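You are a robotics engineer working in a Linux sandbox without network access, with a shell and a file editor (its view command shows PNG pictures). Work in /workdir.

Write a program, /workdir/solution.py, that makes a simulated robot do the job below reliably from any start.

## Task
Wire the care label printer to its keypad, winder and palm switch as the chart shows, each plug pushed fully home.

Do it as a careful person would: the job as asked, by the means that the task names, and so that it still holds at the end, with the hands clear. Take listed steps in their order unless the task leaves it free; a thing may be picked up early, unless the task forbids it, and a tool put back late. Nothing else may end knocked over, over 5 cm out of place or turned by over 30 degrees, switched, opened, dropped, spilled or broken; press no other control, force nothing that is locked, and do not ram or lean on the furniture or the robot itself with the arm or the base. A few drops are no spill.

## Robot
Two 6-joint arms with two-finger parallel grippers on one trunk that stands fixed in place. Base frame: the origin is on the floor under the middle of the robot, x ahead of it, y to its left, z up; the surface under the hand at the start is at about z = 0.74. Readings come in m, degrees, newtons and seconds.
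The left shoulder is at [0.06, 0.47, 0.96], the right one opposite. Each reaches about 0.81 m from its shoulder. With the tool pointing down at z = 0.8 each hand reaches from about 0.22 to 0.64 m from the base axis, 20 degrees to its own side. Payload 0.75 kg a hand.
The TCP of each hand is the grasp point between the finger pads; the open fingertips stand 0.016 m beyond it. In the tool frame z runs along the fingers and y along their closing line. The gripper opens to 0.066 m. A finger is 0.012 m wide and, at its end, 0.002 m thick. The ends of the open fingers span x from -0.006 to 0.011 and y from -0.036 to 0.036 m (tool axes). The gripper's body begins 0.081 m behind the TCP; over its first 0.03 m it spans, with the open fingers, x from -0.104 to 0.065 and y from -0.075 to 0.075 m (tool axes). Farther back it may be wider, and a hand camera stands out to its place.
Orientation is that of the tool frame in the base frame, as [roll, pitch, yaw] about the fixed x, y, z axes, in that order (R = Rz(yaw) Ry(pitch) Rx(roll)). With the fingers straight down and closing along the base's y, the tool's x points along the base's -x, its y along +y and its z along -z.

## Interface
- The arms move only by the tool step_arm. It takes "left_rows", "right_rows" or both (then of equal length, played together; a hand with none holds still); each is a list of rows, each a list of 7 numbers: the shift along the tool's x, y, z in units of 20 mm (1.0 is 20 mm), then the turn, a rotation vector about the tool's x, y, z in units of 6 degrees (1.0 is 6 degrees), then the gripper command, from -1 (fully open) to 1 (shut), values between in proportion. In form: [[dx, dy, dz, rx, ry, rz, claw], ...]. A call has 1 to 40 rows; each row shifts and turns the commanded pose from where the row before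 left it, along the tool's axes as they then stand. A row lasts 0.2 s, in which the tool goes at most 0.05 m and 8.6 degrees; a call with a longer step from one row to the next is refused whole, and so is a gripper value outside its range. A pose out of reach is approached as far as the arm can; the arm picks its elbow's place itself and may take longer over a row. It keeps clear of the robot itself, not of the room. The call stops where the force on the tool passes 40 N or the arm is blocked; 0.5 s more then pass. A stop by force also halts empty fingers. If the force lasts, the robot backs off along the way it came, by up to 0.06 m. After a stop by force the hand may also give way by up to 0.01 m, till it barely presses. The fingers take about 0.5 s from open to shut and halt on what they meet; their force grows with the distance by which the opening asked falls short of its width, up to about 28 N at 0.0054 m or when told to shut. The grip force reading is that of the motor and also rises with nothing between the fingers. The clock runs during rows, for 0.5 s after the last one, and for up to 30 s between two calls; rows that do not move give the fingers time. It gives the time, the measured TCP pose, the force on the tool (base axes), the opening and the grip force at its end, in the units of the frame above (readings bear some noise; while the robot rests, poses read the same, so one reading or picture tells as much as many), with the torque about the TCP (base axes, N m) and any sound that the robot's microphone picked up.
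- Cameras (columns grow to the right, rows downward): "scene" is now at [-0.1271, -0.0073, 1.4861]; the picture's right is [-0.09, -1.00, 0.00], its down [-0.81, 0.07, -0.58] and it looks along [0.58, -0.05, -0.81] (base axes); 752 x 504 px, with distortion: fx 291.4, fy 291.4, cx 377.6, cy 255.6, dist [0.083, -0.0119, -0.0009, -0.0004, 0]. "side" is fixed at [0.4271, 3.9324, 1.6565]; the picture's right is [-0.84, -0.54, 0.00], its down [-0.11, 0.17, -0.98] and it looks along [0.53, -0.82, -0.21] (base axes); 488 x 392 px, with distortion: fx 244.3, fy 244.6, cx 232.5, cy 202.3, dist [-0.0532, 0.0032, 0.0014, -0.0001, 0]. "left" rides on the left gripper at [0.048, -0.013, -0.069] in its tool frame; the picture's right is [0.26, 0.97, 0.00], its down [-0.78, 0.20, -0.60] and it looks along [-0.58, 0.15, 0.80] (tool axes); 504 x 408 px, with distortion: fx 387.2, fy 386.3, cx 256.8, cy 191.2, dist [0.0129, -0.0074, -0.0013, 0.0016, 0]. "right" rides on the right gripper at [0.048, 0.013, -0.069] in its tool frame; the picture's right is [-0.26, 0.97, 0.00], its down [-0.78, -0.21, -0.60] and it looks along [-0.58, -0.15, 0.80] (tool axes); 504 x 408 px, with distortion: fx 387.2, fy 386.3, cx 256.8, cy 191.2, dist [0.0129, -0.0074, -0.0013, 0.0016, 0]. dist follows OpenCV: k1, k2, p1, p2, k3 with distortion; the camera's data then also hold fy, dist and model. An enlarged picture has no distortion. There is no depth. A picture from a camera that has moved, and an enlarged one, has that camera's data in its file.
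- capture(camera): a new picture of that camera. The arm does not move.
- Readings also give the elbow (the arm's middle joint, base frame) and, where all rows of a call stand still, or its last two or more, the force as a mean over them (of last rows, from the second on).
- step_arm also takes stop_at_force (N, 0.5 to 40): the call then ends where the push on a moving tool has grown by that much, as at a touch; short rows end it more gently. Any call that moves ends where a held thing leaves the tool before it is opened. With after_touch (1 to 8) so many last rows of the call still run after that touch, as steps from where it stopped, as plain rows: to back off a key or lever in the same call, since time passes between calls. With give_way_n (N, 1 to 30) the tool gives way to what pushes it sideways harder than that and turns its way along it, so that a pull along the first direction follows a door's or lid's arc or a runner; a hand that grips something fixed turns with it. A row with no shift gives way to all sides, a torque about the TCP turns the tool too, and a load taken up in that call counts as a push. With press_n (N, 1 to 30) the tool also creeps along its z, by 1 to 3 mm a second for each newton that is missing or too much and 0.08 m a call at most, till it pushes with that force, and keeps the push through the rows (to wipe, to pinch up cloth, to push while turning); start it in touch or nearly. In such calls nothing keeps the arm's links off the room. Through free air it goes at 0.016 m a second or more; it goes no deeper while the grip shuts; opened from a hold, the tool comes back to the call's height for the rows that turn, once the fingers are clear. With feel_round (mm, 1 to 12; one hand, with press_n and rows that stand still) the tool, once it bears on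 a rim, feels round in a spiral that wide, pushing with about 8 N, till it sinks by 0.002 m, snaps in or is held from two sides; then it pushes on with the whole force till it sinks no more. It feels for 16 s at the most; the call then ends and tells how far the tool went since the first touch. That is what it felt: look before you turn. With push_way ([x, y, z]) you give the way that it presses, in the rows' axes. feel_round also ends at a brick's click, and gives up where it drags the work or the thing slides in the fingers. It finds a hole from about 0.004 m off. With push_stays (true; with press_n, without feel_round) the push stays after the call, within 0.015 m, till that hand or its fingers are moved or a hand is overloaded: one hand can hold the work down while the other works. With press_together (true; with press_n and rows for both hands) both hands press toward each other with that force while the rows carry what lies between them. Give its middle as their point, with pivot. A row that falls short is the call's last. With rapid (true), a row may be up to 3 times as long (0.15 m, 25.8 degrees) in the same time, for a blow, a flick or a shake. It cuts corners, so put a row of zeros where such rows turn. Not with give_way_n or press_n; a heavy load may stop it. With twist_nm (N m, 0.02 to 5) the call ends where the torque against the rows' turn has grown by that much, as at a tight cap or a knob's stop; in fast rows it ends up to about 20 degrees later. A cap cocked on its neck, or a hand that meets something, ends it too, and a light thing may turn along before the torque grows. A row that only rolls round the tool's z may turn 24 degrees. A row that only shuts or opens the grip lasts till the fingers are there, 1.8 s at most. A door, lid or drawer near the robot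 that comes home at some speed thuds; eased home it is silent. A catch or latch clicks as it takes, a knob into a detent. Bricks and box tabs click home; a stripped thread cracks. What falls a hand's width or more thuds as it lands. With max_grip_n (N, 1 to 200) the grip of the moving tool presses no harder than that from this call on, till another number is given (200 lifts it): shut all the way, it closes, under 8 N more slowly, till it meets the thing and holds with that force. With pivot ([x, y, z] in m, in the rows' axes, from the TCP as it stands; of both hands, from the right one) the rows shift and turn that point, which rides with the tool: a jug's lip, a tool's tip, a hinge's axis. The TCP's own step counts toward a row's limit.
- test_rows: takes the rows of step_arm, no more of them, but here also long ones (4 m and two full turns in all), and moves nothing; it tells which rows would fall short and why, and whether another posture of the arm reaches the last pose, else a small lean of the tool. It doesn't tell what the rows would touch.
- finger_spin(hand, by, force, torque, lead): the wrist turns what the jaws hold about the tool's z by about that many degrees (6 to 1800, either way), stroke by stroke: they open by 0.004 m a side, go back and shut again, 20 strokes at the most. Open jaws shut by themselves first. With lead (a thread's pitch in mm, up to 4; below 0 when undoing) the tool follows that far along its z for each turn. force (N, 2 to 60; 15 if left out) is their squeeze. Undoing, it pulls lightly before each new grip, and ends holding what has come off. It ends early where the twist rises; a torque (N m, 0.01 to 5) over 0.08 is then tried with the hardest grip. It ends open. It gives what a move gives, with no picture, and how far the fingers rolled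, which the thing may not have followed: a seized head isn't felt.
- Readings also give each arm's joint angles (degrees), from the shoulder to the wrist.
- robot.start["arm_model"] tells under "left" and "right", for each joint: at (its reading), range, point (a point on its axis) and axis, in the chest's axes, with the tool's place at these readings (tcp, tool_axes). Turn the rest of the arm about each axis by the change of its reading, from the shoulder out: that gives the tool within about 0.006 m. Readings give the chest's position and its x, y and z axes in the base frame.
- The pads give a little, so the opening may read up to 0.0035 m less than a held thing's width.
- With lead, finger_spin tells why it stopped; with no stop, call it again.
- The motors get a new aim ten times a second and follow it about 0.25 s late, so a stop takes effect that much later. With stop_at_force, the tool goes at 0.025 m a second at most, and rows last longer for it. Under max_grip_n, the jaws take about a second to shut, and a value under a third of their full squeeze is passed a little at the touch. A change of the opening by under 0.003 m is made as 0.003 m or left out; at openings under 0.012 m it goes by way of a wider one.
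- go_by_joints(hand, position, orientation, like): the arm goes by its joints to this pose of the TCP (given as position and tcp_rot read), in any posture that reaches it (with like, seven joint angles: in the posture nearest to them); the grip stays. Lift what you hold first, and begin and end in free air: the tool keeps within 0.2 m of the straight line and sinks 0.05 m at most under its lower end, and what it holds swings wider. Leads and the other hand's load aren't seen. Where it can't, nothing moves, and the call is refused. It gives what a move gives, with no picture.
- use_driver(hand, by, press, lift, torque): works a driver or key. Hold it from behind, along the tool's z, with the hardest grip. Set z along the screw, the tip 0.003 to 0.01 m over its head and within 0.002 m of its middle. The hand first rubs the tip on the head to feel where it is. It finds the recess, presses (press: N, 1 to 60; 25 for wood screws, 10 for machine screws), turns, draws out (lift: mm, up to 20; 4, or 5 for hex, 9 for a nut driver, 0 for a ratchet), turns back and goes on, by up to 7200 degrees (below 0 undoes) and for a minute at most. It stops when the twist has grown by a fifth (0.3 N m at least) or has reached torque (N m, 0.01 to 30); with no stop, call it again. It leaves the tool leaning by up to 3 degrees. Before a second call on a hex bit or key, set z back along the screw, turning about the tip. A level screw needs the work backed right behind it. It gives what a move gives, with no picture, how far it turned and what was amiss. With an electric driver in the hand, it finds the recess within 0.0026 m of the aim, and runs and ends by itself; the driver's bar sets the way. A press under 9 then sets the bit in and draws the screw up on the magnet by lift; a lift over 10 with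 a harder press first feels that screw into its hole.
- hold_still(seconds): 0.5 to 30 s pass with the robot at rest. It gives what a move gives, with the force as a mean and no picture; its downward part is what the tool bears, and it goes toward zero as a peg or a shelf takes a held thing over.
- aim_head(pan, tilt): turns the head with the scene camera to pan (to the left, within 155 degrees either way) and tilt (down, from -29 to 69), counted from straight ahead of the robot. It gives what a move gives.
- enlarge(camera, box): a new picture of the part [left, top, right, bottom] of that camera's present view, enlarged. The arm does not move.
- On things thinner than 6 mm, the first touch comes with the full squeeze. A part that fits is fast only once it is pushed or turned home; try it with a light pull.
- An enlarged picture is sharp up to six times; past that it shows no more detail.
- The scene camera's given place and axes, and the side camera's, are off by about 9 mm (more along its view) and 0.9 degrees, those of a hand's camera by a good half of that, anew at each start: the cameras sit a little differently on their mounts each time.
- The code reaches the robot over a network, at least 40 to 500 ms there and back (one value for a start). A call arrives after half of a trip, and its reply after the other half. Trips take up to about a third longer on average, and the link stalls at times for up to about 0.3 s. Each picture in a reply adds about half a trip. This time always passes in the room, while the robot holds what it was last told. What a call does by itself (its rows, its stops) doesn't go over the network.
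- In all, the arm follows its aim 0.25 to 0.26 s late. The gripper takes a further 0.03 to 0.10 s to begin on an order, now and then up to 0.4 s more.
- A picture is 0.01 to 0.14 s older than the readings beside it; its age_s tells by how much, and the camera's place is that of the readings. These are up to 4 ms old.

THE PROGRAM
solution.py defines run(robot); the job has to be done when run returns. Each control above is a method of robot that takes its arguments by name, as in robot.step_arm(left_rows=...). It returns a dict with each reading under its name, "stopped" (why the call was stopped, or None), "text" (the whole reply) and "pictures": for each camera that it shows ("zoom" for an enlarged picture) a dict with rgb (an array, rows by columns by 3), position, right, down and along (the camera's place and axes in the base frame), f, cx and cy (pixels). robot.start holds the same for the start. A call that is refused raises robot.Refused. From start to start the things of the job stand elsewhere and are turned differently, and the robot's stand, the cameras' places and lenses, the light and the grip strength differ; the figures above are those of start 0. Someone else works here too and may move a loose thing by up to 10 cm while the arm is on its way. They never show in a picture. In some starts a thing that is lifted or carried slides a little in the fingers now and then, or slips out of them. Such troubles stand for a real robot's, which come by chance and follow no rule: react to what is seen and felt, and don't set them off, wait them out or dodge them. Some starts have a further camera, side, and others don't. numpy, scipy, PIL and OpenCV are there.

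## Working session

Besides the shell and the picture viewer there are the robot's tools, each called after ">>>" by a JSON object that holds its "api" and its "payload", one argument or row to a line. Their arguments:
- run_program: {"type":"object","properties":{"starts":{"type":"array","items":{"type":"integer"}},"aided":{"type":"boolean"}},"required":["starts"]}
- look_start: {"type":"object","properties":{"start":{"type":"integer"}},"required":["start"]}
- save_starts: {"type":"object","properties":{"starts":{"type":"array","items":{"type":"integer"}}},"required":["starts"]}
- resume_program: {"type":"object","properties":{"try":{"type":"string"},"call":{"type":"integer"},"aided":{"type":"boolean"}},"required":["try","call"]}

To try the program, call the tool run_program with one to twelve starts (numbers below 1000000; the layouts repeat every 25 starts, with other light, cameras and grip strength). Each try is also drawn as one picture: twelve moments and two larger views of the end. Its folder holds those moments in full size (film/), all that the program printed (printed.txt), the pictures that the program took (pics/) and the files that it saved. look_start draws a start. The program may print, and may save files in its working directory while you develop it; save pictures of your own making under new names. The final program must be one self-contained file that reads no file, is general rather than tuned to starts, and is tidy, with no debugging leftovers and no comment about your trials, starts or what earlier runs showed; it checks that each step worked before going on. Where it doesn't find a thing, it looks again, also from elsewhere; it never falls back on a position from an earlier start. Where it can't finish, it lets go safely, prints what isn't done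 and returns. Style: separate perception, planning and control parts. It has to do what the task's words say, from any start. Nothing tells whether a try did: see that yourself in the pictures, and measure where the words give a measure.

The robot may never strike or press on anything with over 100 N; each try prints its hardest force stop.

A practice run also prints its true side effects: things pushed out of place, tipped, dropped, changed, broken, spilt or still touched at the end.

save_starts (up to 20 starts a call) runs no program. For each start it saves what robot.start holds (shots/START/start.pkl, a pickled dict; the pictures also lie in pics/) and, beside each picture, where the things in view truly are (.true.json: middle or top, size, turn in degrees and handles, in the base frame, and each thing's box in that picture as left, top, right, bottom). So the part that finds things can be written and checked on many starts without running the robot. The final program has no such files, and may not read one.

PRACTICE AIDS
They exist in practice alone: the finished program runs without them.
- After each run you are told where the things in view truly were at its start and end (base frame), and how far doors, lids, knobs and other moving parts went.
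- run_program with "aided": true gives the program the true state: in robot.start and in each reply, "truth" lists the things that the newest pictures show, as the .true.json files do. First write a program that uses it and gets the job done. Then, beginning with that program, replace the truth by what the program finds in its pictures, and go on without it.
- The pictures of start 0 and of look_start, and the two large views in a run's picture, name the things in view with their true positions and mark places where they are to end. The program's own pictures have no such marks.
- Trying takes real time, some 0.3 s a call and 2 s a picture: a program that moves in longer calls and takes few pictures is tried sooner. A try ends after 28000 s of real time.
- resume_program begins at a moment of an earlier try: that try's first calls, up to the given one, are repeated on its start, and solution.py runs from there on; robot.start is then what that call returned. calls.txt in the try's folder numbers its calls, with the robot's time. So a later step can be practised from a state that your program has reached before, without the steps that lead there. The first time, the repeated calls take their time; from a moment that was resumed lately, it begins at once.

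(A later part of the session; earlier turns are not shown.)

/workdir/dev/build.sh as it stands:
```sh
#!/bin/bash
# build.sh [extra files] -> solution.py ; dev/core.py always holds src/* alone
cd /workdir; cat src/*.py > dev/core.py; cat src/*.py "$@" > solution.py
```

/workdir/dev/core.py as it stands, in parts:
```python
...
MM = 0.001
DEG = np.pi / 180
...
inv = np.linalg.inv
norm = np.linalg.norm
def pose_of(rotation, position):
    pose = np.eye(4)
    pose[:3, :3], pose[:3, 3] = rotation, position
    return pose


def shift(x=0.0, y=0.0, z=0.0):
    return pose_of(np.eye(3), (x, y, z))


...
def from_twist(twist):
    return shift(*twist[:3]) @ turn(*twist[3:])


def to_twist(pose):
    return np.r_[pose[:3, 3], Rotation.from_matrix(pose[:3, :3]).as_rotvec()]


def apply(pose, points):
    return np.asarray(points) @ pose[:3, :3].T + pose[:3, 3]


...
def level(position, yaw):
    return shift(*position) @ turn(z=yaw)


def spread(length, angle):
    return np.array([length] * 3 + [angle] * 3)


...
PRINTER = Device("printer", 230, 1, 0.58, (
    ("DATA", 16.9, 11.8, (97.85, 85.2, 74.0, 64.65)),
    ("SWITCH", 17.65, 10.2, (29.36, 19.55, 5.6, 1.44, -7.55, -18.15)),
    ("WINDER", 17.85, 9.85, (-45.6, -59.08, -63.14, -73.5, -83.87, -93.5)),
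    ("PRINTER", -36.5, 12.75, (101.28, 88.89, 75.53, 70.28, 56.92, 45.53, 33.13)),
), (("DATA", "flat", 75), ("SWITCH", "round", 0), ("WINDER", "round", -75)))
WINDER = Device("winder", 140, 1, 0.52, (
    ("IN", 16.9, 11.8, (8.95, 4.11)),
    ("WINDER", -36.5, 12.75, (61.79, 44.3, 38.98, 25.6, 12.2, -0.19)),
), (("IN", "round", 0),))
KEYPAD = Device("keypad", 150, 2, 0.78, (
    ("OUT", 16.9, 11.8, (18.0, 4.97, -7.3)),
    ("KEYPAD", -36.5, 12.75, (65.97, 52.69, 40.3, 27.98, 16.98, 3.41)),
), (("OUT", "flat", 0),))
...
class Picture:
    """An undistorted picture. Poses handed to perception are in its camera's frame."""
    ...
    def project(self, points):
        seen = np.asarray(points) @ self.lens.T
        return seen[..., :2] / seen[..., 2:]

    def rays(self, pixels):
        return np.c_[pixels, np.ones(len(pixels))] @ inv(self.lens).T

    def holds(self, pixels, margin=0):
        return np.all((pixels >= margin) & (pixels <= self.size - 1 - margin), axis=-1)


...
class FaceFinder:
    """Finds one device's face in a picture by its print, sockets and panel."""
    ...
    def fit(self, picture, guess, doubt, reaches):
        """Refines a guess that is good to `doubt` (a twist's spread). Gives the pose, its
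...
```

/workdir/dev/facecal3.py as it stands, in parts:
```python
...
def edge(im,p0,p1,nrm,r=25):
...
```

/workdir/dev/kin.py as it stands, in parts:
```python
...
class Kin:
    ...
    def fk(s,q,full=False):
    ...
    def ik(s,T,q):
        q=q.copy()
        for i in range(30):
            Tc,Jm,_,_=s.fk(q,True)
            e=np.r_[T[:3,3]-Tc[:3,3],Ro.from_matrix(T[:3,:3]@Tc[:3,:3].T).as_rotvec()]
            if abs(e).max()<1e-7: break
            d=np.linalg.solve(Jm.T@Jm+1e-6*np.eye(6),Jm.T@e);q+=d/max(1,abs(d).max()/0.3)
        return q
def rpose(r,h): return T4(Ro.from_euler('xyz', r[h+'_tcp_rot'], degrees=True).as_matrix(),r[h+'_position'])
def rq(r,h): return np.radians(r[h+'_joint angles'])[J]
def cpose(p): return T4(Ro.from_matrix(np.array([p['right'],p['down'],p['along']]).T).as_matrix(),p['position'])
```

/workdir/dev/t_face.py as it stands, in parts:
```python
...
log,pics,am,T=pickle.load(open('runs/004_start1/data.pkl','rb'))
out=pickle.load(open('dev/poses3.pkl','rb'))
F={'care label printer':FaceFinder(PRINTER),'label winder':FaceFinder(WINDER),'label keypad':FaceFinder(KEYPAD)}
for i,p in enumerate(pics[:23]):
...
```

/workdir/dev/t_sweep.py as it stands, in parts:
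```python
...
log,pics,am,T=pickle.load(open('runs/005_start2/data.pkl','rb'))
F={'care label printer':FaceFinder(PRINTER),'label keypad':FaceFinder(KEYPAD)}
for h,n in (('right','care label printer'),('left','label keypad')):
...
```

View /workdir/v/a.png

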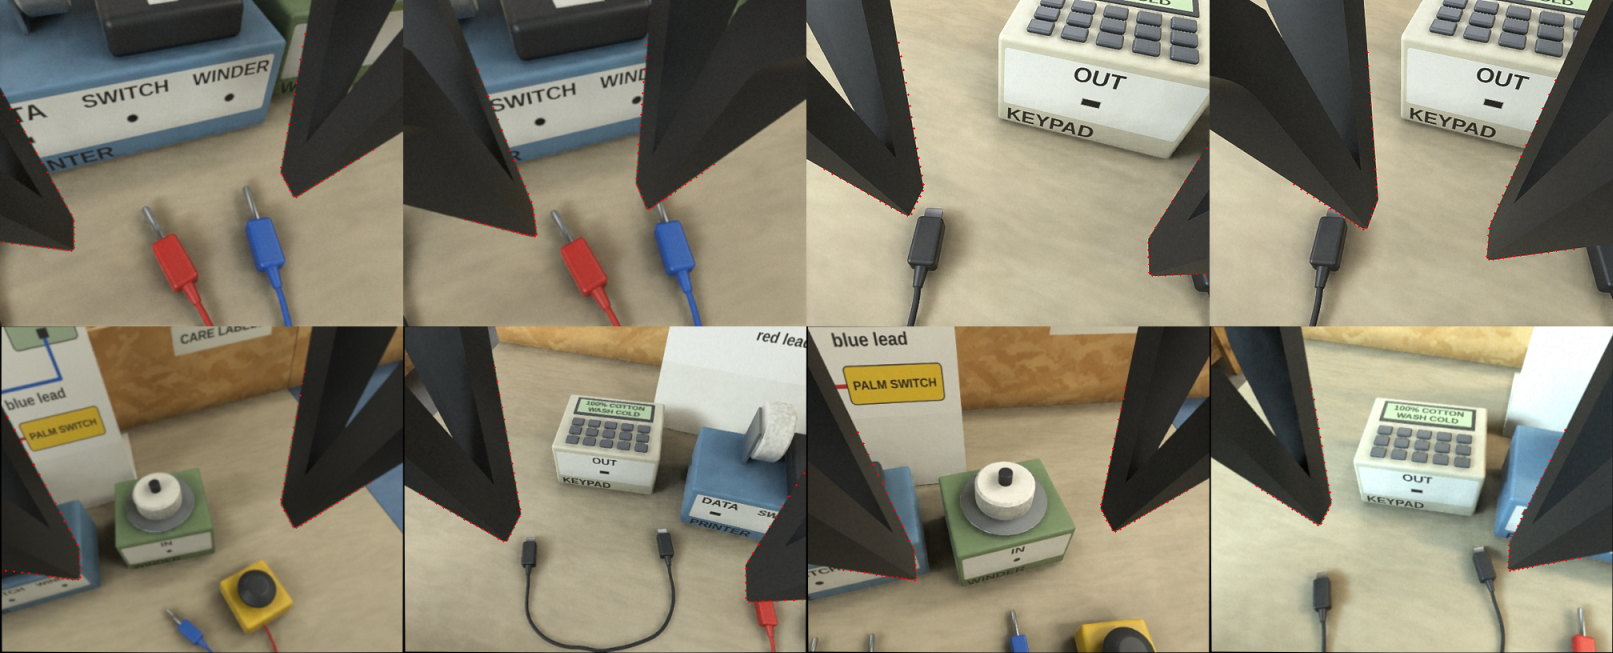

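```bash
cd /workdir; cat > src/25_plugmodel.py <<'E'
def ring(x, radius):
    angles = np.linspace(0, 2 * np.pi, 24, endpoint=False)
    return np.c_[np.full(24, x), radius * np.cos(angles), radius * np.sin(angles)]


def rounded_block(low, high, radius):
    ways = np.array([w for w in itertools.product(range(-3, 4), repeat=3)
                     if max(map(abs, w)) == 3], float)
    ways = ways / norm(ways, axis=1, keepdims=True) * radius
    corners = itertools.product(*zip(np.add(low, radius), np.subtract(high, radius)))
    middle = np.add(low, high) / 2
    return np.vstack([c + ways[np.all(ways * np.sign(c - middle) >= 0, axis=1)]
                      for c in map(np.array, corners)])


@dataclass(frozen=True)
class Plug:
    """A plug as convex clouds of points. Plug frame: x along the pin, y across the wide side,
    with the origin on the front of the body, so that it lies on the socket when home."""
    colour: str
    kind: str
    length: float
    pin_length: float
    parts: dict

    @property
    def middle(self):
        return shift(-self.length / 2)


PLUG_WIDTH, PLUG_THICKNESS = 18 * MM, 15 * MM


def make_plug(colour, kind, d=None):
    length, pin_length, rad, b0, b1, bl, pr, ph, nose, nh = d if d is not None else DIMS[kind]
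    if kind == "flat":
        pin = np.array([(x, y, s * z) for x, z in ((0, ph), (pin_length - nose, ph), (pin_length, nh))
                        for y in (-pr, pr) for s in (-1, 1)])
    else:
        pin = np.vstack([ring(0, pr)] + [ring(pin_length - nose * (1 - np.sin(a)), pr * np.cos(a))
                                         for a in np.radians([0, 20, 40, 60, 80, 89])])
    parts = {"body": rounded_block((-length, -9, -7.5), (0, 9, 7.5), rad),
             "boot": np.vstack([ring(-length, b0), ring(-length - bl, b1)]), "pin": pin}
    return Plug(colour, kind, length * MM, pin_length * MM, {k: v * MM for k, v in parts.items()})


DIMS = {"flat": (32, 11, 2.5, 4, 2.5, 12, 6, 2.25, 2, 1), "round": (34, 30, 2.5, 4, 2.5, 12, 3.1, 0, 3, 0)}
BLACK, RED, BLUE = make_plug("black", "flat"), make_plug("red", "round"), make_plug("blue", "round")

# One finger's outline as the hand camera sees it, in the tool frame with the grip shut:
# down its front edge, along its end and up its back.
FINGER_OUTLINE = np.array([(-16.0, 3.8, -25.0), (-1.8, 0.0, 15.6),
                           (8.2, 0.4, 16.6), (13.5, 12.0, -10.0)]) * MM
FINGER_ROOT = np.array([(-24.0, 6.0, -48.0), (18.0, 5.0, -48.0), (18.0, 30.0, -30.0),
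                        (-20.0, 30.0, -40.0)]) * MM
FINGER_END = np.array([3.2, 0.0, 16.0]) * MM
FULL_GAP = 0.066


E
cat > src/40_plugs.py <<'E'
# ======================================================================================
# Perception: fingers and plugs, by their outlines
# ======================================================================================

def sample(image, pixels):
    where = [pixels[..., 1], pixels[..., 0]]
    if image.ndim == 2:
        return map_coordinates(image, where, order=1, mode="nearest")
    return np.stack([sample(image[..., c], pixels) for c in range(image.shape[2])], axis=-1)


def colour_map(picture, colour):
    """High where the picture has the colour; a step of about 1 at a plug's outline."""
    red, green, blue = np.moveaxis(np.log(cv2.GaussianBlur(picture.rgb, (0, 0), 0.8) + 12), -1, 0)
    if colour == "red":
        return red - np.maximum(green, blue)
    if colour == "blue":
        return blue - (red + green) / 2
    return -np.maximum.reduce([red, green, blue])


def hull_of(pixels):
    return cv2.convexHull(np.float32(pixels), clockwise=False, returnPoints=False).ravel()


def depth_inside(polygon, pixels):
    """How far inside a convex polygon from hull_of the pixels lie; below 0 outside."""
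    along = np.roll(polygon, -1, axis=0) - polygon
    inward = np.c_[-along[:, 1], along[:, 0]] / np.maximum(norm(along, axis=1), 1e-9)[:, None]
    return (pixels @ inward.T - (polygon * inward).sum(axis=1)).min(axis=1)


def finger_shapes(picture, tool, gap):
    """The two fingers as polygons in the picture, the one that the camera sits behind first."""
    near = np.sign(inv(tool)[1, 3])
    shapes = []
    for side in (near, -near):
        points = (np.vstack([FINGER_OUTLINE, FINGER_ROOT]) + (0, gap / 2, 0)) * (1, side, 1)
        pixels = picture.project(apply(tool, points))
        shapes.append(pixels[hull_of(pixels)])
    return shapes


def outline(picture, plug, pose, hidden, parts, step=MM):
    """Points of the plug on its visible outline, their outward normals in the picture and
    whether each belongs to the pin."""
    seen = {name: picture.project(apply(pose, cloud)) for name, cloud in plug.parts.items()}
    hulls = {name: hull_of(pixels) for name, pixels in seen.items()}
    scale = picture.f * MM / pose[2, 3]
    found = []
    for name in parts:
        loop = np.r_[hulls[name], hulls[name][0]]
        cloud, pixels = plug.parts[name][loop], seen[name][loop]
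        run = np.r_[0, np.cumsum(norm(np.diff(pixels, axis=0), axis=1))]
        at = np.arange(0, run[-1], scale * step / MM * (0.5 if name == "pin" else 1))
        points = np.stack([np.interp(at, run, cloud[:, k]) for k in range(3)], axis=1)
        along = np.diff(pixels, axis=0)[np.searchsorted(run, at, side="right") - 1]
        normals = np.c_[along[:, 1], -along[:, 0]] / norm(along, axis=1)[:, None]
        there = picture.project(apply(pose, points))
        keep = picture.holds(there, 4)
        others = [seen[o][hulls[o]] for o in seen if o != name and (name, o) != ("body", "pin")]
        for polygon in others + list(hidden):
            keep &= depth_inside(polygon, there) < -0.6 * scale
        found.append((points[keep], normals[keep], np.full(keep.sum(), name == "pin")))
    return [np.concatenate(column) for column in zip(*found)]


def find_edges(picture, colours, pixels, normals, reach, any_colour=False):
    """Looks along each normal for the place where the colour ends (where `any_colour` is set,
    for any edge). Gives those pixels and whether each is a clear edge."""
    steps = np.arange(-reach - 2, reach + 2.01, 0.5)
    lines = pixels[:, None] + normals[:, None] * steps[:, None]
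    smooth = cv2.GaussianBlur(picture.rgb, (0, 0), 0.8)
    change = norm(np.gradient(sample(smooth, lines), 0.5, axis=1), axis=2)
    fall = -np.gradient(sample(colours, lines), 0.5, axis=1)
    strength = np.where(np.reshape(any_colour, (-1, 1)), change / 120, fall)
    rows = np.arange(len(pixels))
    best = (strength * np.exp(-0.4 * (steps / reach) ** 2))[:, 4:-4].argmax(axis=1) + 4
    clear = strength[rows, best] > 0.035
    near = best[:, None] + np.arange(-3, 4)
    best = near[rows, change[rows[:, None], near].argmax(axis=1)]
    a, b, c = (change[rows, best + k] for k in (-1, 0, 1))
    offset = steps[best] + 0.5 * np.clip((a - c) / np.minimum(2 * (a - 2 * b + c), -1e-6), -1, 1)
    return pixels + normals * offset[:, None], clear


def step_score(picture, colours, pixels, normals, width):
    """How well outlines (the last two axes of `pixels`) lie on the edge of a colour."""
    step = sample(colours, pixels - normals * width) - sample(colours, pixels + normals * width)
    return (np.clip(step / 0.45, -1, 1) * picture.holds(pixels)).mean(axis=-1)


def soften(misfit):
    return misfit / (1 + misfit ** 2 / 4) ** 0.35


def fit_fingers(views, tool):
    """Corrects the tool's pose in the hand camera's frame by the fingers' outlines in some
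    (picture, gap) views. Gives the pose and the share of the outline that agrees."""
    shares = np.concatenate([k + (np.arange(n) + 0.5) / n for k, n in enumerate((14, 5, 14))])
    line = np.stack([np.interp(shares, range(4), FINGER_OUTLINE[:, k]) for k in range(3)], axis=1)
    along = np.diff(FINGER_OUTLINE, axis=0)[shares.astype(int)]
    along = np.vstack([along, along * (-1, 1, -1)])
    lines = [np.vstack([(line + (0, gap / 2, 0)) * (1, s, 1) for s in (1, -1)]) for _, gap in views]
    maps = [colour_map(picture, "black") for picture, _ in views]

    def seen(picture, points, pose):
        pixels = picture.project(apply(pose, points))
        way = picture.project(apply(pose, points + along * 1e-3)) - pixels
        return pixels, np.c_[way[:, 1], -way[:, 0]] / norm(way, axis=1)[:, None]

    grid = np.array(list(itertools.product(np.arange(-18, 18.1, 1.5) * MM, repeat=3)))
    scores = sum(step_score(picture, colours, picture.project(apply(tool, points + grid[:, None])),
                            seen(picture, points, tool)[1], 5)
                 for (picture, _), colours, points in zip(views, maps, lines))
    twist, doubt = np.r_[grid[scores.argmax()], 0, 0, 0], spread(6 * MM, 0.4 * DEG)
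    for reach in (8, 5, 3):
        edges = []
        for (picture, _), colours, points in zip(views, maps, lines):
            pixels, normals = seen(picture, points, tool @ from_twist(twist))
            found, clear = find_edges(picture, colours, pixels, normals, reach)
            keep = clear & picture.holds(pixels, reach + 3)
            edges.append((picture, points[keep], found[keep], normals[keep]))

        def misfit(twist):
            pose = tool @ from_twist(twist)
            off = [((picture.project(apply(pose, points)) - found) * normals).sum(axis=1)
                   for picture, points, found, normals in edges]
            return np.r_[soften(np.concatenate(off) / (reach / 6)), twist / doubt]

        solved = least_squares(misfit, twist, x_scale=doubt, max_nfev=20)
        twist = solved.x
    return tool @ from_twist(twist), (np.abs(solved.fun[:-6]) < 2).sum() / sum(map(len, lines))


E
dev/build.sh
cat > dev/plugcal.py <<'E'
import sys,pickle; sys.path.insert(0,'dev')
from core import *
import core,kin
np.set_printoptions(precision=2, suppress=True, linewidth=220)
log,pics,am,T=pickle.load(open('runs/004_start1/data.pkl','rb'))
ims=[]
for col,kind,ids,t in (('black','flat',(24,26,28,30),T['black plug'][0]),('red','round',(32,34,36,38),T['red plug'][0])):
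    d=np.array(DIMS[kind],float);plug=make_plug(col,kind,d);poses={};PP={}
    for i in ids:
        P=PP[i]=Picture(pics[i]);cm=colour_map(P,col)
        g=inv(kin.cpose(pics[i]))@level(t['centre'],np.radians(t['yaw']+90))@shift(t['size'][2]/2-plug.pin_length)
        m=(cm>(0.5 if col=='red' else -4.65)).astype(np.uint8);m=cv2.morphologyEx(m,cv2.MORPH_OPEN,np.ones((35,35),np.uint8))
        n,lab,st,cen=cv2.connectedComponentsWithStats(m);mid=(g@plug.middle)[:3,3];j=1+norm(cen[1:]-P.project(mid),axis=1).argmin()
        poses[i]=shift(*(P.rays(cen[j][None])[0]*mid[2]-mid))@g
    for it,reach in enumerate((14,10,6,6,6,4,4,3,3)):
        E=[];plug=make_plug(col,kind,d)
        for i in ids:
            P=PP[i];pts,nr,pin=outline(P,plug,poses[i],[],('body','boot','pin') if it>1 else ('body','boot'))
            f,c=find_edges(P,colour_map(P,col),P.project(apply(poses[i],pts)),nr,reach,pin)
            E.append((f[c],nr[c],pin[c]))
        def res(x):
            pl=make_plug(col,kind,d+x[:10]);R=[]
            for n,(i,(f,nr,pin)) in enumerate(zip(ids,E)):
                po=poses[i]@from_twist(x[10+6*n:16+6*n]*spread(MM,DEG));D={}
                for k,cl in pl.parts.items():
                    u=PP[i].project(apply(po,cl));D[k]=depth_inside(u[hull_of(u)],f)
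                e=np.where(pin,D['pin'],np.maximum(D['body'],D['boot']));R.append(soften(e/(reach/8)))
            return np.r_[np.concatenate(R),x[:10]/(1 if it>2 else 0.001),x[10:]/np.tile([20,20,20,3,3,5],4)]
        s=least_squares(res,np.zeros(34),diff_step=None,max_nfev=15,jac=lambda x:np.array([(res(x+e)-res(x-e))/0.02 for e in np.eye(34)*0.01]).T)
        d=d+s.x[:10]
        for n,i in enumerate(ids): poses[i]=poses[i]@from_twist(s.x[10+6*n:16+6*n]*spread(MM,DEG))
    print(kind,d,np.median(abs(s.fun))*reach/8);plug=make_plug(col,kind,d)
    for i in ids:
        im=pics[i]['rgb'];P=PP[i];c=P.project((poses[i]@shift(-0.01))[:3,3]);A=np.array([[2,0,240-2*c[0]],[0,2,240-2*c[1]]])
        im=cv2.warpAffine(im,A,(480,480),flags=cv2.INTER_CUBIC)
        for u in P.project(apply(poses[i],outline(P,plug,poses[i],[],('body','boot','pin'))[0])): cv2.circle(im,tuple(int(round(a)) for a in A@np.r_[u,1]),1,(0,255,0),-1)
        ims.append(im[::-1,::-1,::-1])
        print(to_twist(inv(level(t['centre'],np.radians(t['yaw']+90)))@kin.cpose(pics[i])@poses[i])/spread(MM,DEG))
cv2.imwrite('v/a.png',np.vstack([np.hstack(ims[:4]),np.hstack(ims[4:])]))
E
time python3 dev/plugcal.py
```

```text
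flat [34.57  9.43  2.56  4.51  3.01 12.74  6.05  2.37  2.26 -0.7 ] 0.18603557643734464
[ 18.46  -4.07 -14.37   2.46  -1.93   1.05]
[24.06 -7.07 -8.2   1.61  0.63  0.82]
[22.06 -8.22 -9.78  0.11  1.07  0.05]
[18.74 -7.97 -7.43 -1.69 -1.3   0.35]
round [34.15 31.05  2.78  4.46  2.96 12.21  2.5   0.    2.61 -0.  ] 0.3933453791911043
[ 8.85  4.36  1.56  2.49  2.38 -0.48]
[ 8.53  0.96 -0.61  0.56  1.13 -1.47]
[ 3.85  0.03  1.21  5.18  2.79 -1.38]
[  9.27  -4.04  -1.06 -19.52   3.51  -1.84]
real	0m18.295s
user	0m34.795s
sys	0m0.171s
```

View /workdir/v/a.png

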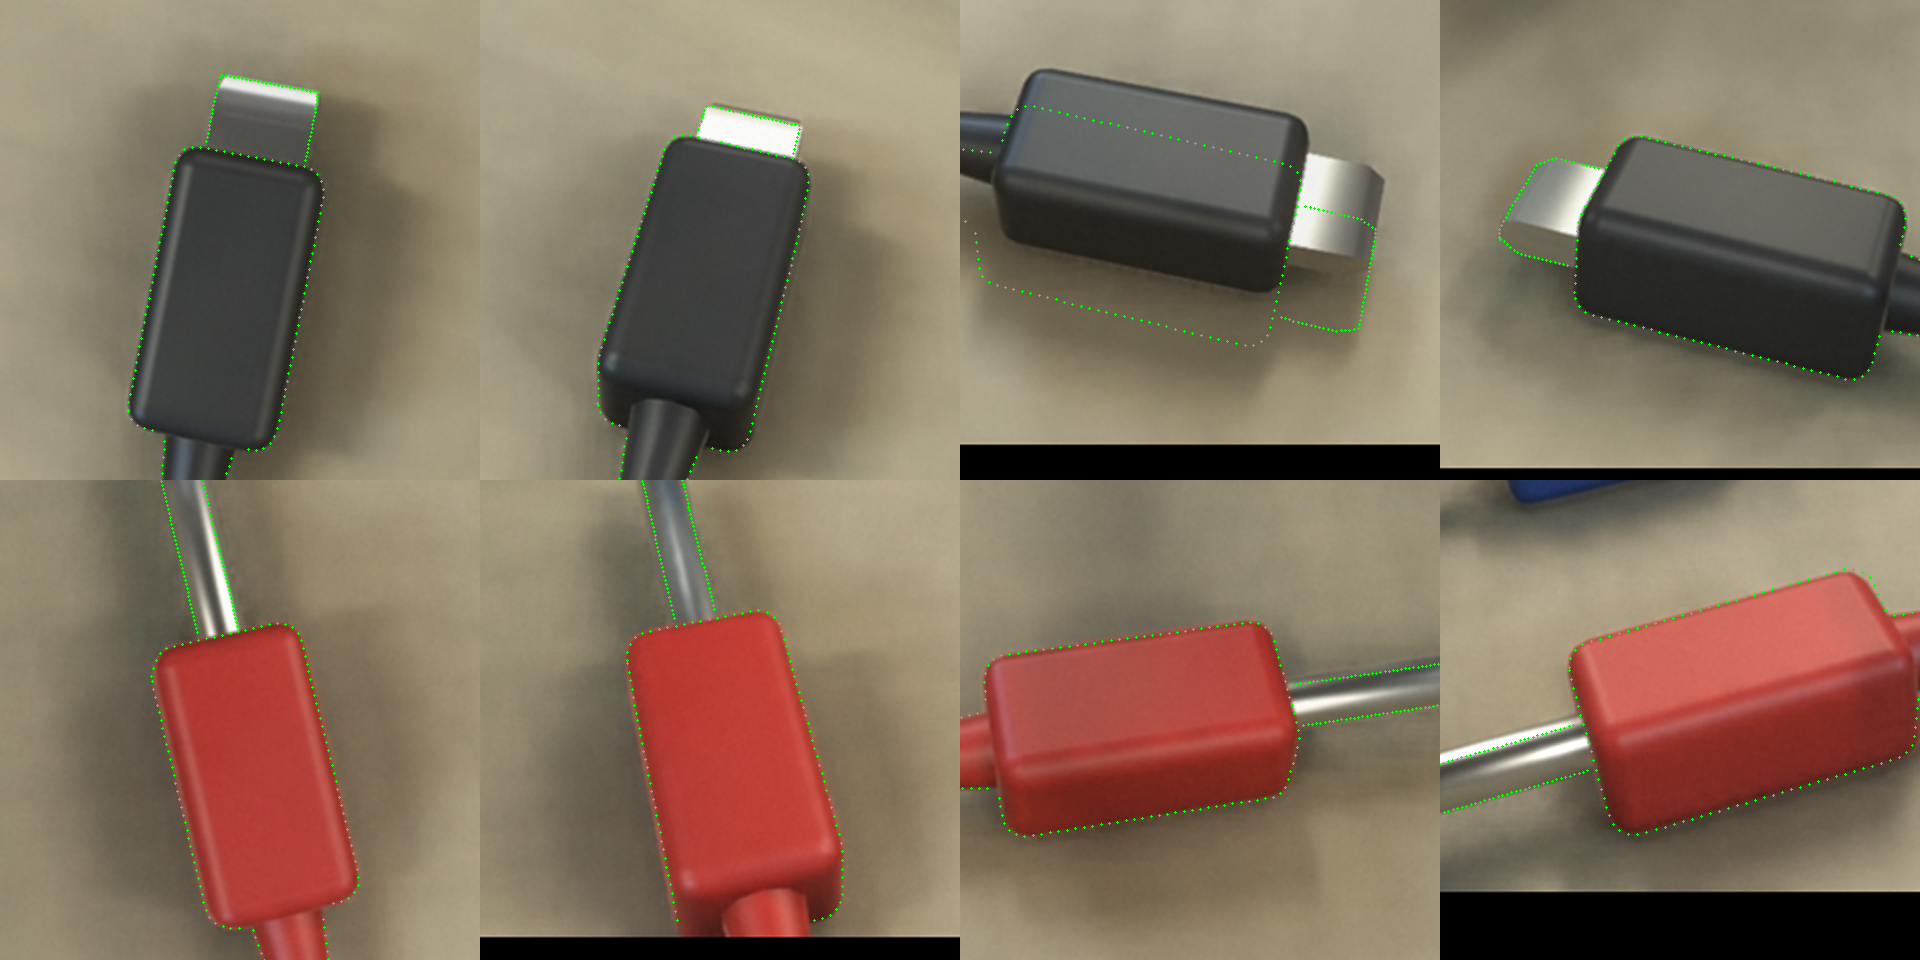

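```bash
cd /workdir
cat > dev/kinerr2.py <<'E'
import sys,pickle; sys.path.insert(0,'dev')
from core import *
import kin
np.set_printoptions(precision=2, suppress=True, linewidth=220)
log,pics,am,T=pickle.load(open('runs/004_start1/data.pkl','rb'))
out=pickle.load(open('dev/poses3.pkl','rb'))
F={'care label printer':FaceFinder(PRINTER),'label winder':FaceFinder(WINDER),'label keypad':FaceFinder(KEYPAD)}
for h in ('right','left'):
    k=kin.Kin(am[h]);obs=[]
    ps=[p for p in pics if p['cam']==h and p['f']<400]
    tool,sh=fit_fingers([(Picture(p),0.066) for p in ps[:4]],inv(kin.cpose(ps[0]))@kin.rpose(ps[0]['r'],h))
    M=inv(tool);print(h,sh,to_twist(M)/spread(MM,DEG))
    for tag in out:
        for i,(R,t) in out[tag].items():
            p=pics[i]
            if p['cam']!=h: continue
            f=F[tag].fit(Picture(p),pose_of(R,t)@shift(z=.04),spread(.01,5*DEG),(1.2,.8))[0]
            obs.append((tag,k.ik(kin.rpose(p['r'],h),kin.rq(p['r'],h)),f))
    tags=sorted({o[0] for o in obs})
    for sag in (1e-6,2):
        def errs(x):
            E=[]
            for tag,q,f in obs:
                Tt,Jm,A,P=k.fk(q,True);lev=np.cross(A,P[4]-P)[:,2];lev[4]=Jm[2,4];d=x[:6].copy()+lev*np.r_[0,x[12],x[13],0,x[14],0]
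                t=T[tag][0];a=np.radians(t['yaw']+90);j=15+3*tags.index(tag)
                W=level([t['centre'][0]-0.06*np.cos(a)+x[j],t['centre'][1]-0.06*np.sin(a)+x[j+1],0.78],a+x[j+2])
                E.append(to_twist(inv(W)@k.fk(q+d)@M@from_twist(x[6:12])@f))
            return np.array(E)
        pr=np.r_[[2*DEG]*6,spread(.5*MM,.3*DEG),[sag*DEG/.4]*3,[.5*MM,.5*MM,.3*DEG]*len(tags)]
        s=least_squares(lambda x:np.r_[(errs(x)/spread(.3*MM,.15*DEG)).ravel(),x/pr],np.zeros(len(pr)),x_scale=pr)
        print(' off',s.x[:6]/DEG,'mount',s.x[6:12]/spread(MM,DEG),'sag',s.x[12:15]/DEG,'dev',s.x[15:]*1000,'\n  rms',np.sqrt((errs(s.x)**2).mean(0))/spread(MM,DEG),s.cost)
E
time python3 dev/kinerr2.py
```

```text
right 0.803030303030303 [ 48.47   9.91 -67.74 -25.5  -33.98 100.69]
 off [ 0.72  0.37  0.01 -1.52 -0.46 -0.54] mount [-0.08 -2.73  2.04 -0.41  0.15  0.12] sag [ 0.  0. -0.] dev [-0.25 -0.36  3.03  0.06  0.14 -0.28] 
  rms [0.27 0.18 0.28 0.12 0.15 0.08] 56.909218151329206
 off [ 0.74  1.06 -0.37 -1.43 -0.45 -0.64] mount [-0.21 -1.87  1.46 -0.6   0.14  0.17] sag [ 1.1  -0.95  0.48] dev [ 0.03 -0.1   3.09  0.76  0.2  -0.53] 
  rms [0.24 0.21 0.15 0.16 0.13 0.09] 44.160950614212084
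left 0.9166666666666666 [ 49.48 -10.16 -75.82 -31.2  -23.83  71.99]
 off [-0.73  1.02 -0.89  0.84  1.97 -1.2 ] mount [ 0.03 -1.11  0.38 -0.17 -0.37 -0.23] sag [ 0.  0. -0.] dev [-1.03  0.56 15.51] 
  rms [0.22 0.36 0.55 0.08 0.32 0.1 ] 49.5435318726292
 off [-0.68  2.19 -1.85  0.97  1.56 -1.3 ] mount [ 0.29 -0.08  0.27 -0.34 -0.18 -0.22] sag [ 2.17 -3.45 -3.83] dev [-0.35 -0.03 15.91] 
  rms [0.21 0.24 0.09 0.05 0.29 0.1 ] 27.974793944256504
real	0m4.249s
user	0m4.268s
sys	0m0.196s
```

```bash
cd /workdir; ls; ls src dev runs; cat src/10_geometry.py src/20_models.py src/25_plugmodel.py
```

```text
dev
pics
runs
shots
solution.py
src
start0
v
dev:
__pycache__
build.sh
core.py
facecal.py
facecal2.py
facecal3.py
facecal4.py
fingercal.py
font.py
font.txt
kin.py
kinerr.py
kinerr2.py
lib0.py
m.py
mont.py
plugcal.py
poses.pkl
poses2.pkl
poses3.pkl
t.py
t_face.py
t_sweep.py

runs:
003_start0
004_start1
005_start2
006_start2
006_start3
006_start4

src:
10_geometry.py
20_models.py
25_plugmodel.py
30_faces.py
40_plugs.py
import itertools
from dataclasses import dataclass

import cv2
import numpy as np
from scipy.ndimage import map_coordinates
from scipy.optimize import least_squares
from scipy.spatial.transform import Rotation

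MM = 0.001
DEG = np.pi / 180


# ======================================================================================
# Geometry. A pose is a 4 x 4 matrix; a twist is a shift and a rotation vector.
# ======================================================================================

inv = np.linalg.inv
norm = np.linalg.norm


def pose_of(rotation, position):
    pose = np.eye(4)
    pose[:3, :3], pose[:3, 3] = rotation, position
    return pose


def shift(x=0.0, y=0.0, z=0.0):
    return pose_of(np.eye(3), (x, y, z))


def turn(x=0.0, y=0.0, z=0.0):
    return pose_of(Rotation.from_rotvec((x, y, z)).as_matrix(), (0, 0, 0))


def from_twist(twist):
    return shift(*twist[:3]) @ turn(*twist[3:])


def to_twist(pose):
    return np.r_[pose[:3, 3], Rotation.from_matrix(pose[:3, :3]).as_rotvec()]


def apply(pose, points):
    return np.asarray(points) @ pose[:3, :3].T + pose[:3, 3]


def heading(pose):
    return np.arctan2(pose[1, 0], pose[0, 0])


def level(position, yaw):
    return shift(*position) @ turn(z=yaw)


def spread(length, angle):
    return np.array([length] * 3 + [angle] * 3)


# ======================================================================================
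# What the things look like
# ======================================================================================

BENCH_Z = 0.74
SOCKET_HEIGHT = 0.04

# Outlines of the capitals printed on the devices, in hundredths of their height.
GLYPHS = {
    "A": "101,0 80,0 72,26 33,26 25,0 4,0 40,100 65,100; 52,85 38,41 67,41",
    "C": "67,-1 49,-1 29,5 19,12 9,29 6,50 9,72 19,88 34,98 56,101 76,98 91,89 100,74 81,69 "
         "78,75 70,82 51,85 40,81 30,69 27,56 28,40 32,27 40,19 52,15 68,17 77,23 83,34 101,27 "
         "87,8",
    "D": "85,87 95,72 99,51 96,32 88,17 79,8 64,2 10,0 10,100 61,99 75,94; 63,80 50,84 31,84 "
         "31,16 61,19 67,23 74,32 78,46 77,61 72,72",
    "E": "10,0 10,100 88,100 88,84 31,84 31,59 84,59 84,43 31,43 31,16 91,16 91,0",
    "H": "95,0 74,0 74,43 31,43 31,0 10,0 10,100 31,100 31,60 74,60 74,100 95,100",
    "I": "10,0 10,100 31,100 31,0",
    "K": "104,0 79,0 43,46 31,36 31,0 10,0 10,100 31,100 31,55 76,100 100,100 57,58",
    "N": "95,0 71,0 28,75 28,0 10,0 10,100 34,100 77,24 77,100 95,100",
    "O": "107,50 104,31 93,13 75,1 56,-1 35,2 19,12 9,29 6,50 9,72 19,88 35,98 56,101 78,98 "
         "94,88 104,72; 80,73 72,81 61,85 44,83 35,76 29,65 27,45 31,32 38,22 48,16 61,15 69,17 "
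         "78,24 85,45 85,60",
    "P": "82,92 88,85 92,73 91,59 86,49 78,41 66,36 31,35 31,0 10,0 10,100 60,100 71,98; 69,77 "
         "58,83 31,84 31,51 56,51 65,54 70,63",
    "R": "102,0 78,0 55,38 31,38 31,0 10,0 10,100 71,99 80,97 90,90 97,75 96,60 87,48 75,42; "
         "74,77 63,83 31,84 31,54 61,54 70,57 75,65",
    "S": "84,9 67,1 42,-1 22,3 9,14 4,26 24,29 32,18 49,14 65,18 71,28 69,34 64,38 27,48 14,57 "
         "10,65 9,78 13,89 19,94 32,100 55,101 73,97 82,91 89,76 68,74 62,83 48,87 34,84 29,75 "
         "31,69 36,65 72,55 86,46 91,29 89,16",
    "T": "87,100 87,84 55,84 55,0 34,0 34,84 2,84 2,100",
    "U": "20,9 14,16 9,31 9,100 30,100 31,29 40,18 52,15 65,18 74,29 75,100 96,100 96,32 88,13 "
         "75,3 58,-1 33,1",
    "W": "111,0 86,0 69,79 51,0 26,0 0,100 21,100 39,20 57,100 81,100 98,20 116,100 137,100",
    "Y": "59,0 38,0 38,41 2,100 24,100 48,58 73,100 95,100 59,41",
}


@dataclass(frozen=True)
class Device:
    """A device by its front face, in mm. Face frame: x into the device, y left, z up,
    with the origin in the middle of the row of sockets."""
    name: str
    width: float
    channel: int        # the colour channel in which panel, case and print differ most
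    case_shade: float   # brightness of the case in that channel, the panel's being 1
    words: tuple        # text, baseline z, height, y of each letter
    sockets: tuple      # label, kind of plug, y

    def socket(self, label):
        return next(shift(y=y * MM) for name, _, y in self.sockets if name == label)


PANEL_Z = (-19.0, 32.0)
PANEL_SHARE = 0.92

PRINTER = Device("printer", 230, 1, 0.58, (
    ("DATA", 16.9, 11.8, (97.85, 85.2, 74.0, 64.65)),
    ("SWITCH", 17.65, 10.2, (29.36, 19.55, 5.6, 1.44, -7.55, -18.15)),
    ("WINDER", 17.85, 9.85, (-45.6, -59.08, -63.14, -73.5, -83.87, -93.5)),
    ("PRINTER", -36.5, 12.75, (101.28, 88.89, 75.53, 70.28, 56.92, 45.53, 33.13)),
), (("DATA", "flat", 75), ("SWITCH", "round", 0), ("WINDER", "round", -75)))
WINDER = Device("winder", 140, 1, 0.52, (
    ("IN", 16.9, 11.8, (8.95, 4.11)),
    ("WINDER", -36.5, 12.75, (61.79, 44.3, 38.98, 25.6, 12.2, -0.19)),
), (("IN", "round", 0),))
KEYPAD = Device("keypad", 150, 2, 0.78, (
    ("OUT", 16.9, 11.8, (18.0, 4.97, -7.3)),
    ("KEYPAD", -36.5, 12.75, (65.97, 52.69, 40.3, 27.98, 16.98, 3.41)),
), (("OUT", "flat", 0),))


def ring(x, radius):
    angles = np.linspace(0, 2 * np.pi, 24, endpoint=False)
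    return np.c_[np.full(24, x), radius * np.cos(angles), radius * np.sin(angles)]


def rounded_block(low, high, radius):
    ways = np.array([w for w in itertools.product(range(-3, 4), repeat=3)
                     if max(map(abs, w)) == 3], float)
    ways = ways / norm(ways, axis=1, keepdims=True) * radius
    corners = itertools.product(*zip(np.add(low, radius), np.subtract(high, radius)))
    middle = np.add(low, high) / 2
    return np.vstack([c + ways[np.all(ways * np.sign(c - middle) >= 0, axis=1)]
                      for c in map(np.array, corners)])


@dataclass(frozen=True)
class Plug:
    """A plug as convex clouds of points. Plug frame: x along the pin, y across the wide side,
    with the origin on the front of the body, so that it lies on the socket when home."""
    colour: str
    kind: str
    length: float
    pin_length: float
    parts: dict

    @property
    def middle(self):
        return shift(-self.length / 2)


PLUG_WIDTH, PLUG_THICKNESS = 18 * MM, 15 * MM


def make_plug(colour, kind, d=None):
    length, pin_length, rad, b0, b1, bl, pr, ph, nose, nh = d if d is not None else DIMS[kind]
    if kind == "flat":
        pin = np.array([(x, y, s * z) for x, z in ((0, ph), (pin_length - nose, ph), (pin_length, nh))
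                        for y in (-pr, pr) for s in (-1, 1)])
    else:
        pin = np.vstack([ring(0, pr)] + [ring(pin_length - nose * (1 - np.sin(a)), pr * np.cos(a))
                                         for a in np.radians([0, 20, 40, 60, 80, 89])])
    parts = {"body": rounded_block((-length, -9, -7.5), (0, 9, 7.5), rad),
             "boot": np.vstack([ring(-length, b0), ring(-length - bl, b1)]), "pin": pin}
    return Plug(colour, kind, length * MM, pin_length * MM, {k: v * MM for k, v in parts.items()})


DIMS = {"flat": (32, 11, 2.5, 4, 2.5, 12, 6, 2.25, 2, 1), "round": (34, 30, 2.5, 4, 2.5, 12, 3.1, 0, 3, 0)}
BLACK, RED, BLUE = make_plug("black", "flat"), make_plug("red", "round"), make_plug("blue", "round")

# One finger's outline as the hand camera sees it, in the tool frame with the grip shut:
# down its front edge, along its end and up its back.
FINGER_OUTLINE = np.array([(-16.0, 3.8, -25.0), (-1.8, 0.0, 15.6),
                           (8.2, 0.4, 16.6), (13.5, 12.0, -10.0)]) * MM
FINGER_ROOT = np.array([(-24.0, 6.0, -48.0), (18.0, 5.0, -48.0), (18.0, 30.0, -30.0),
                        (-20.0, 30.0, -40.0)]) * MM
FINGER_END = np.array([3.2, 0.0, 16.0]) * MM
FULL_GAP = 0.066
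```

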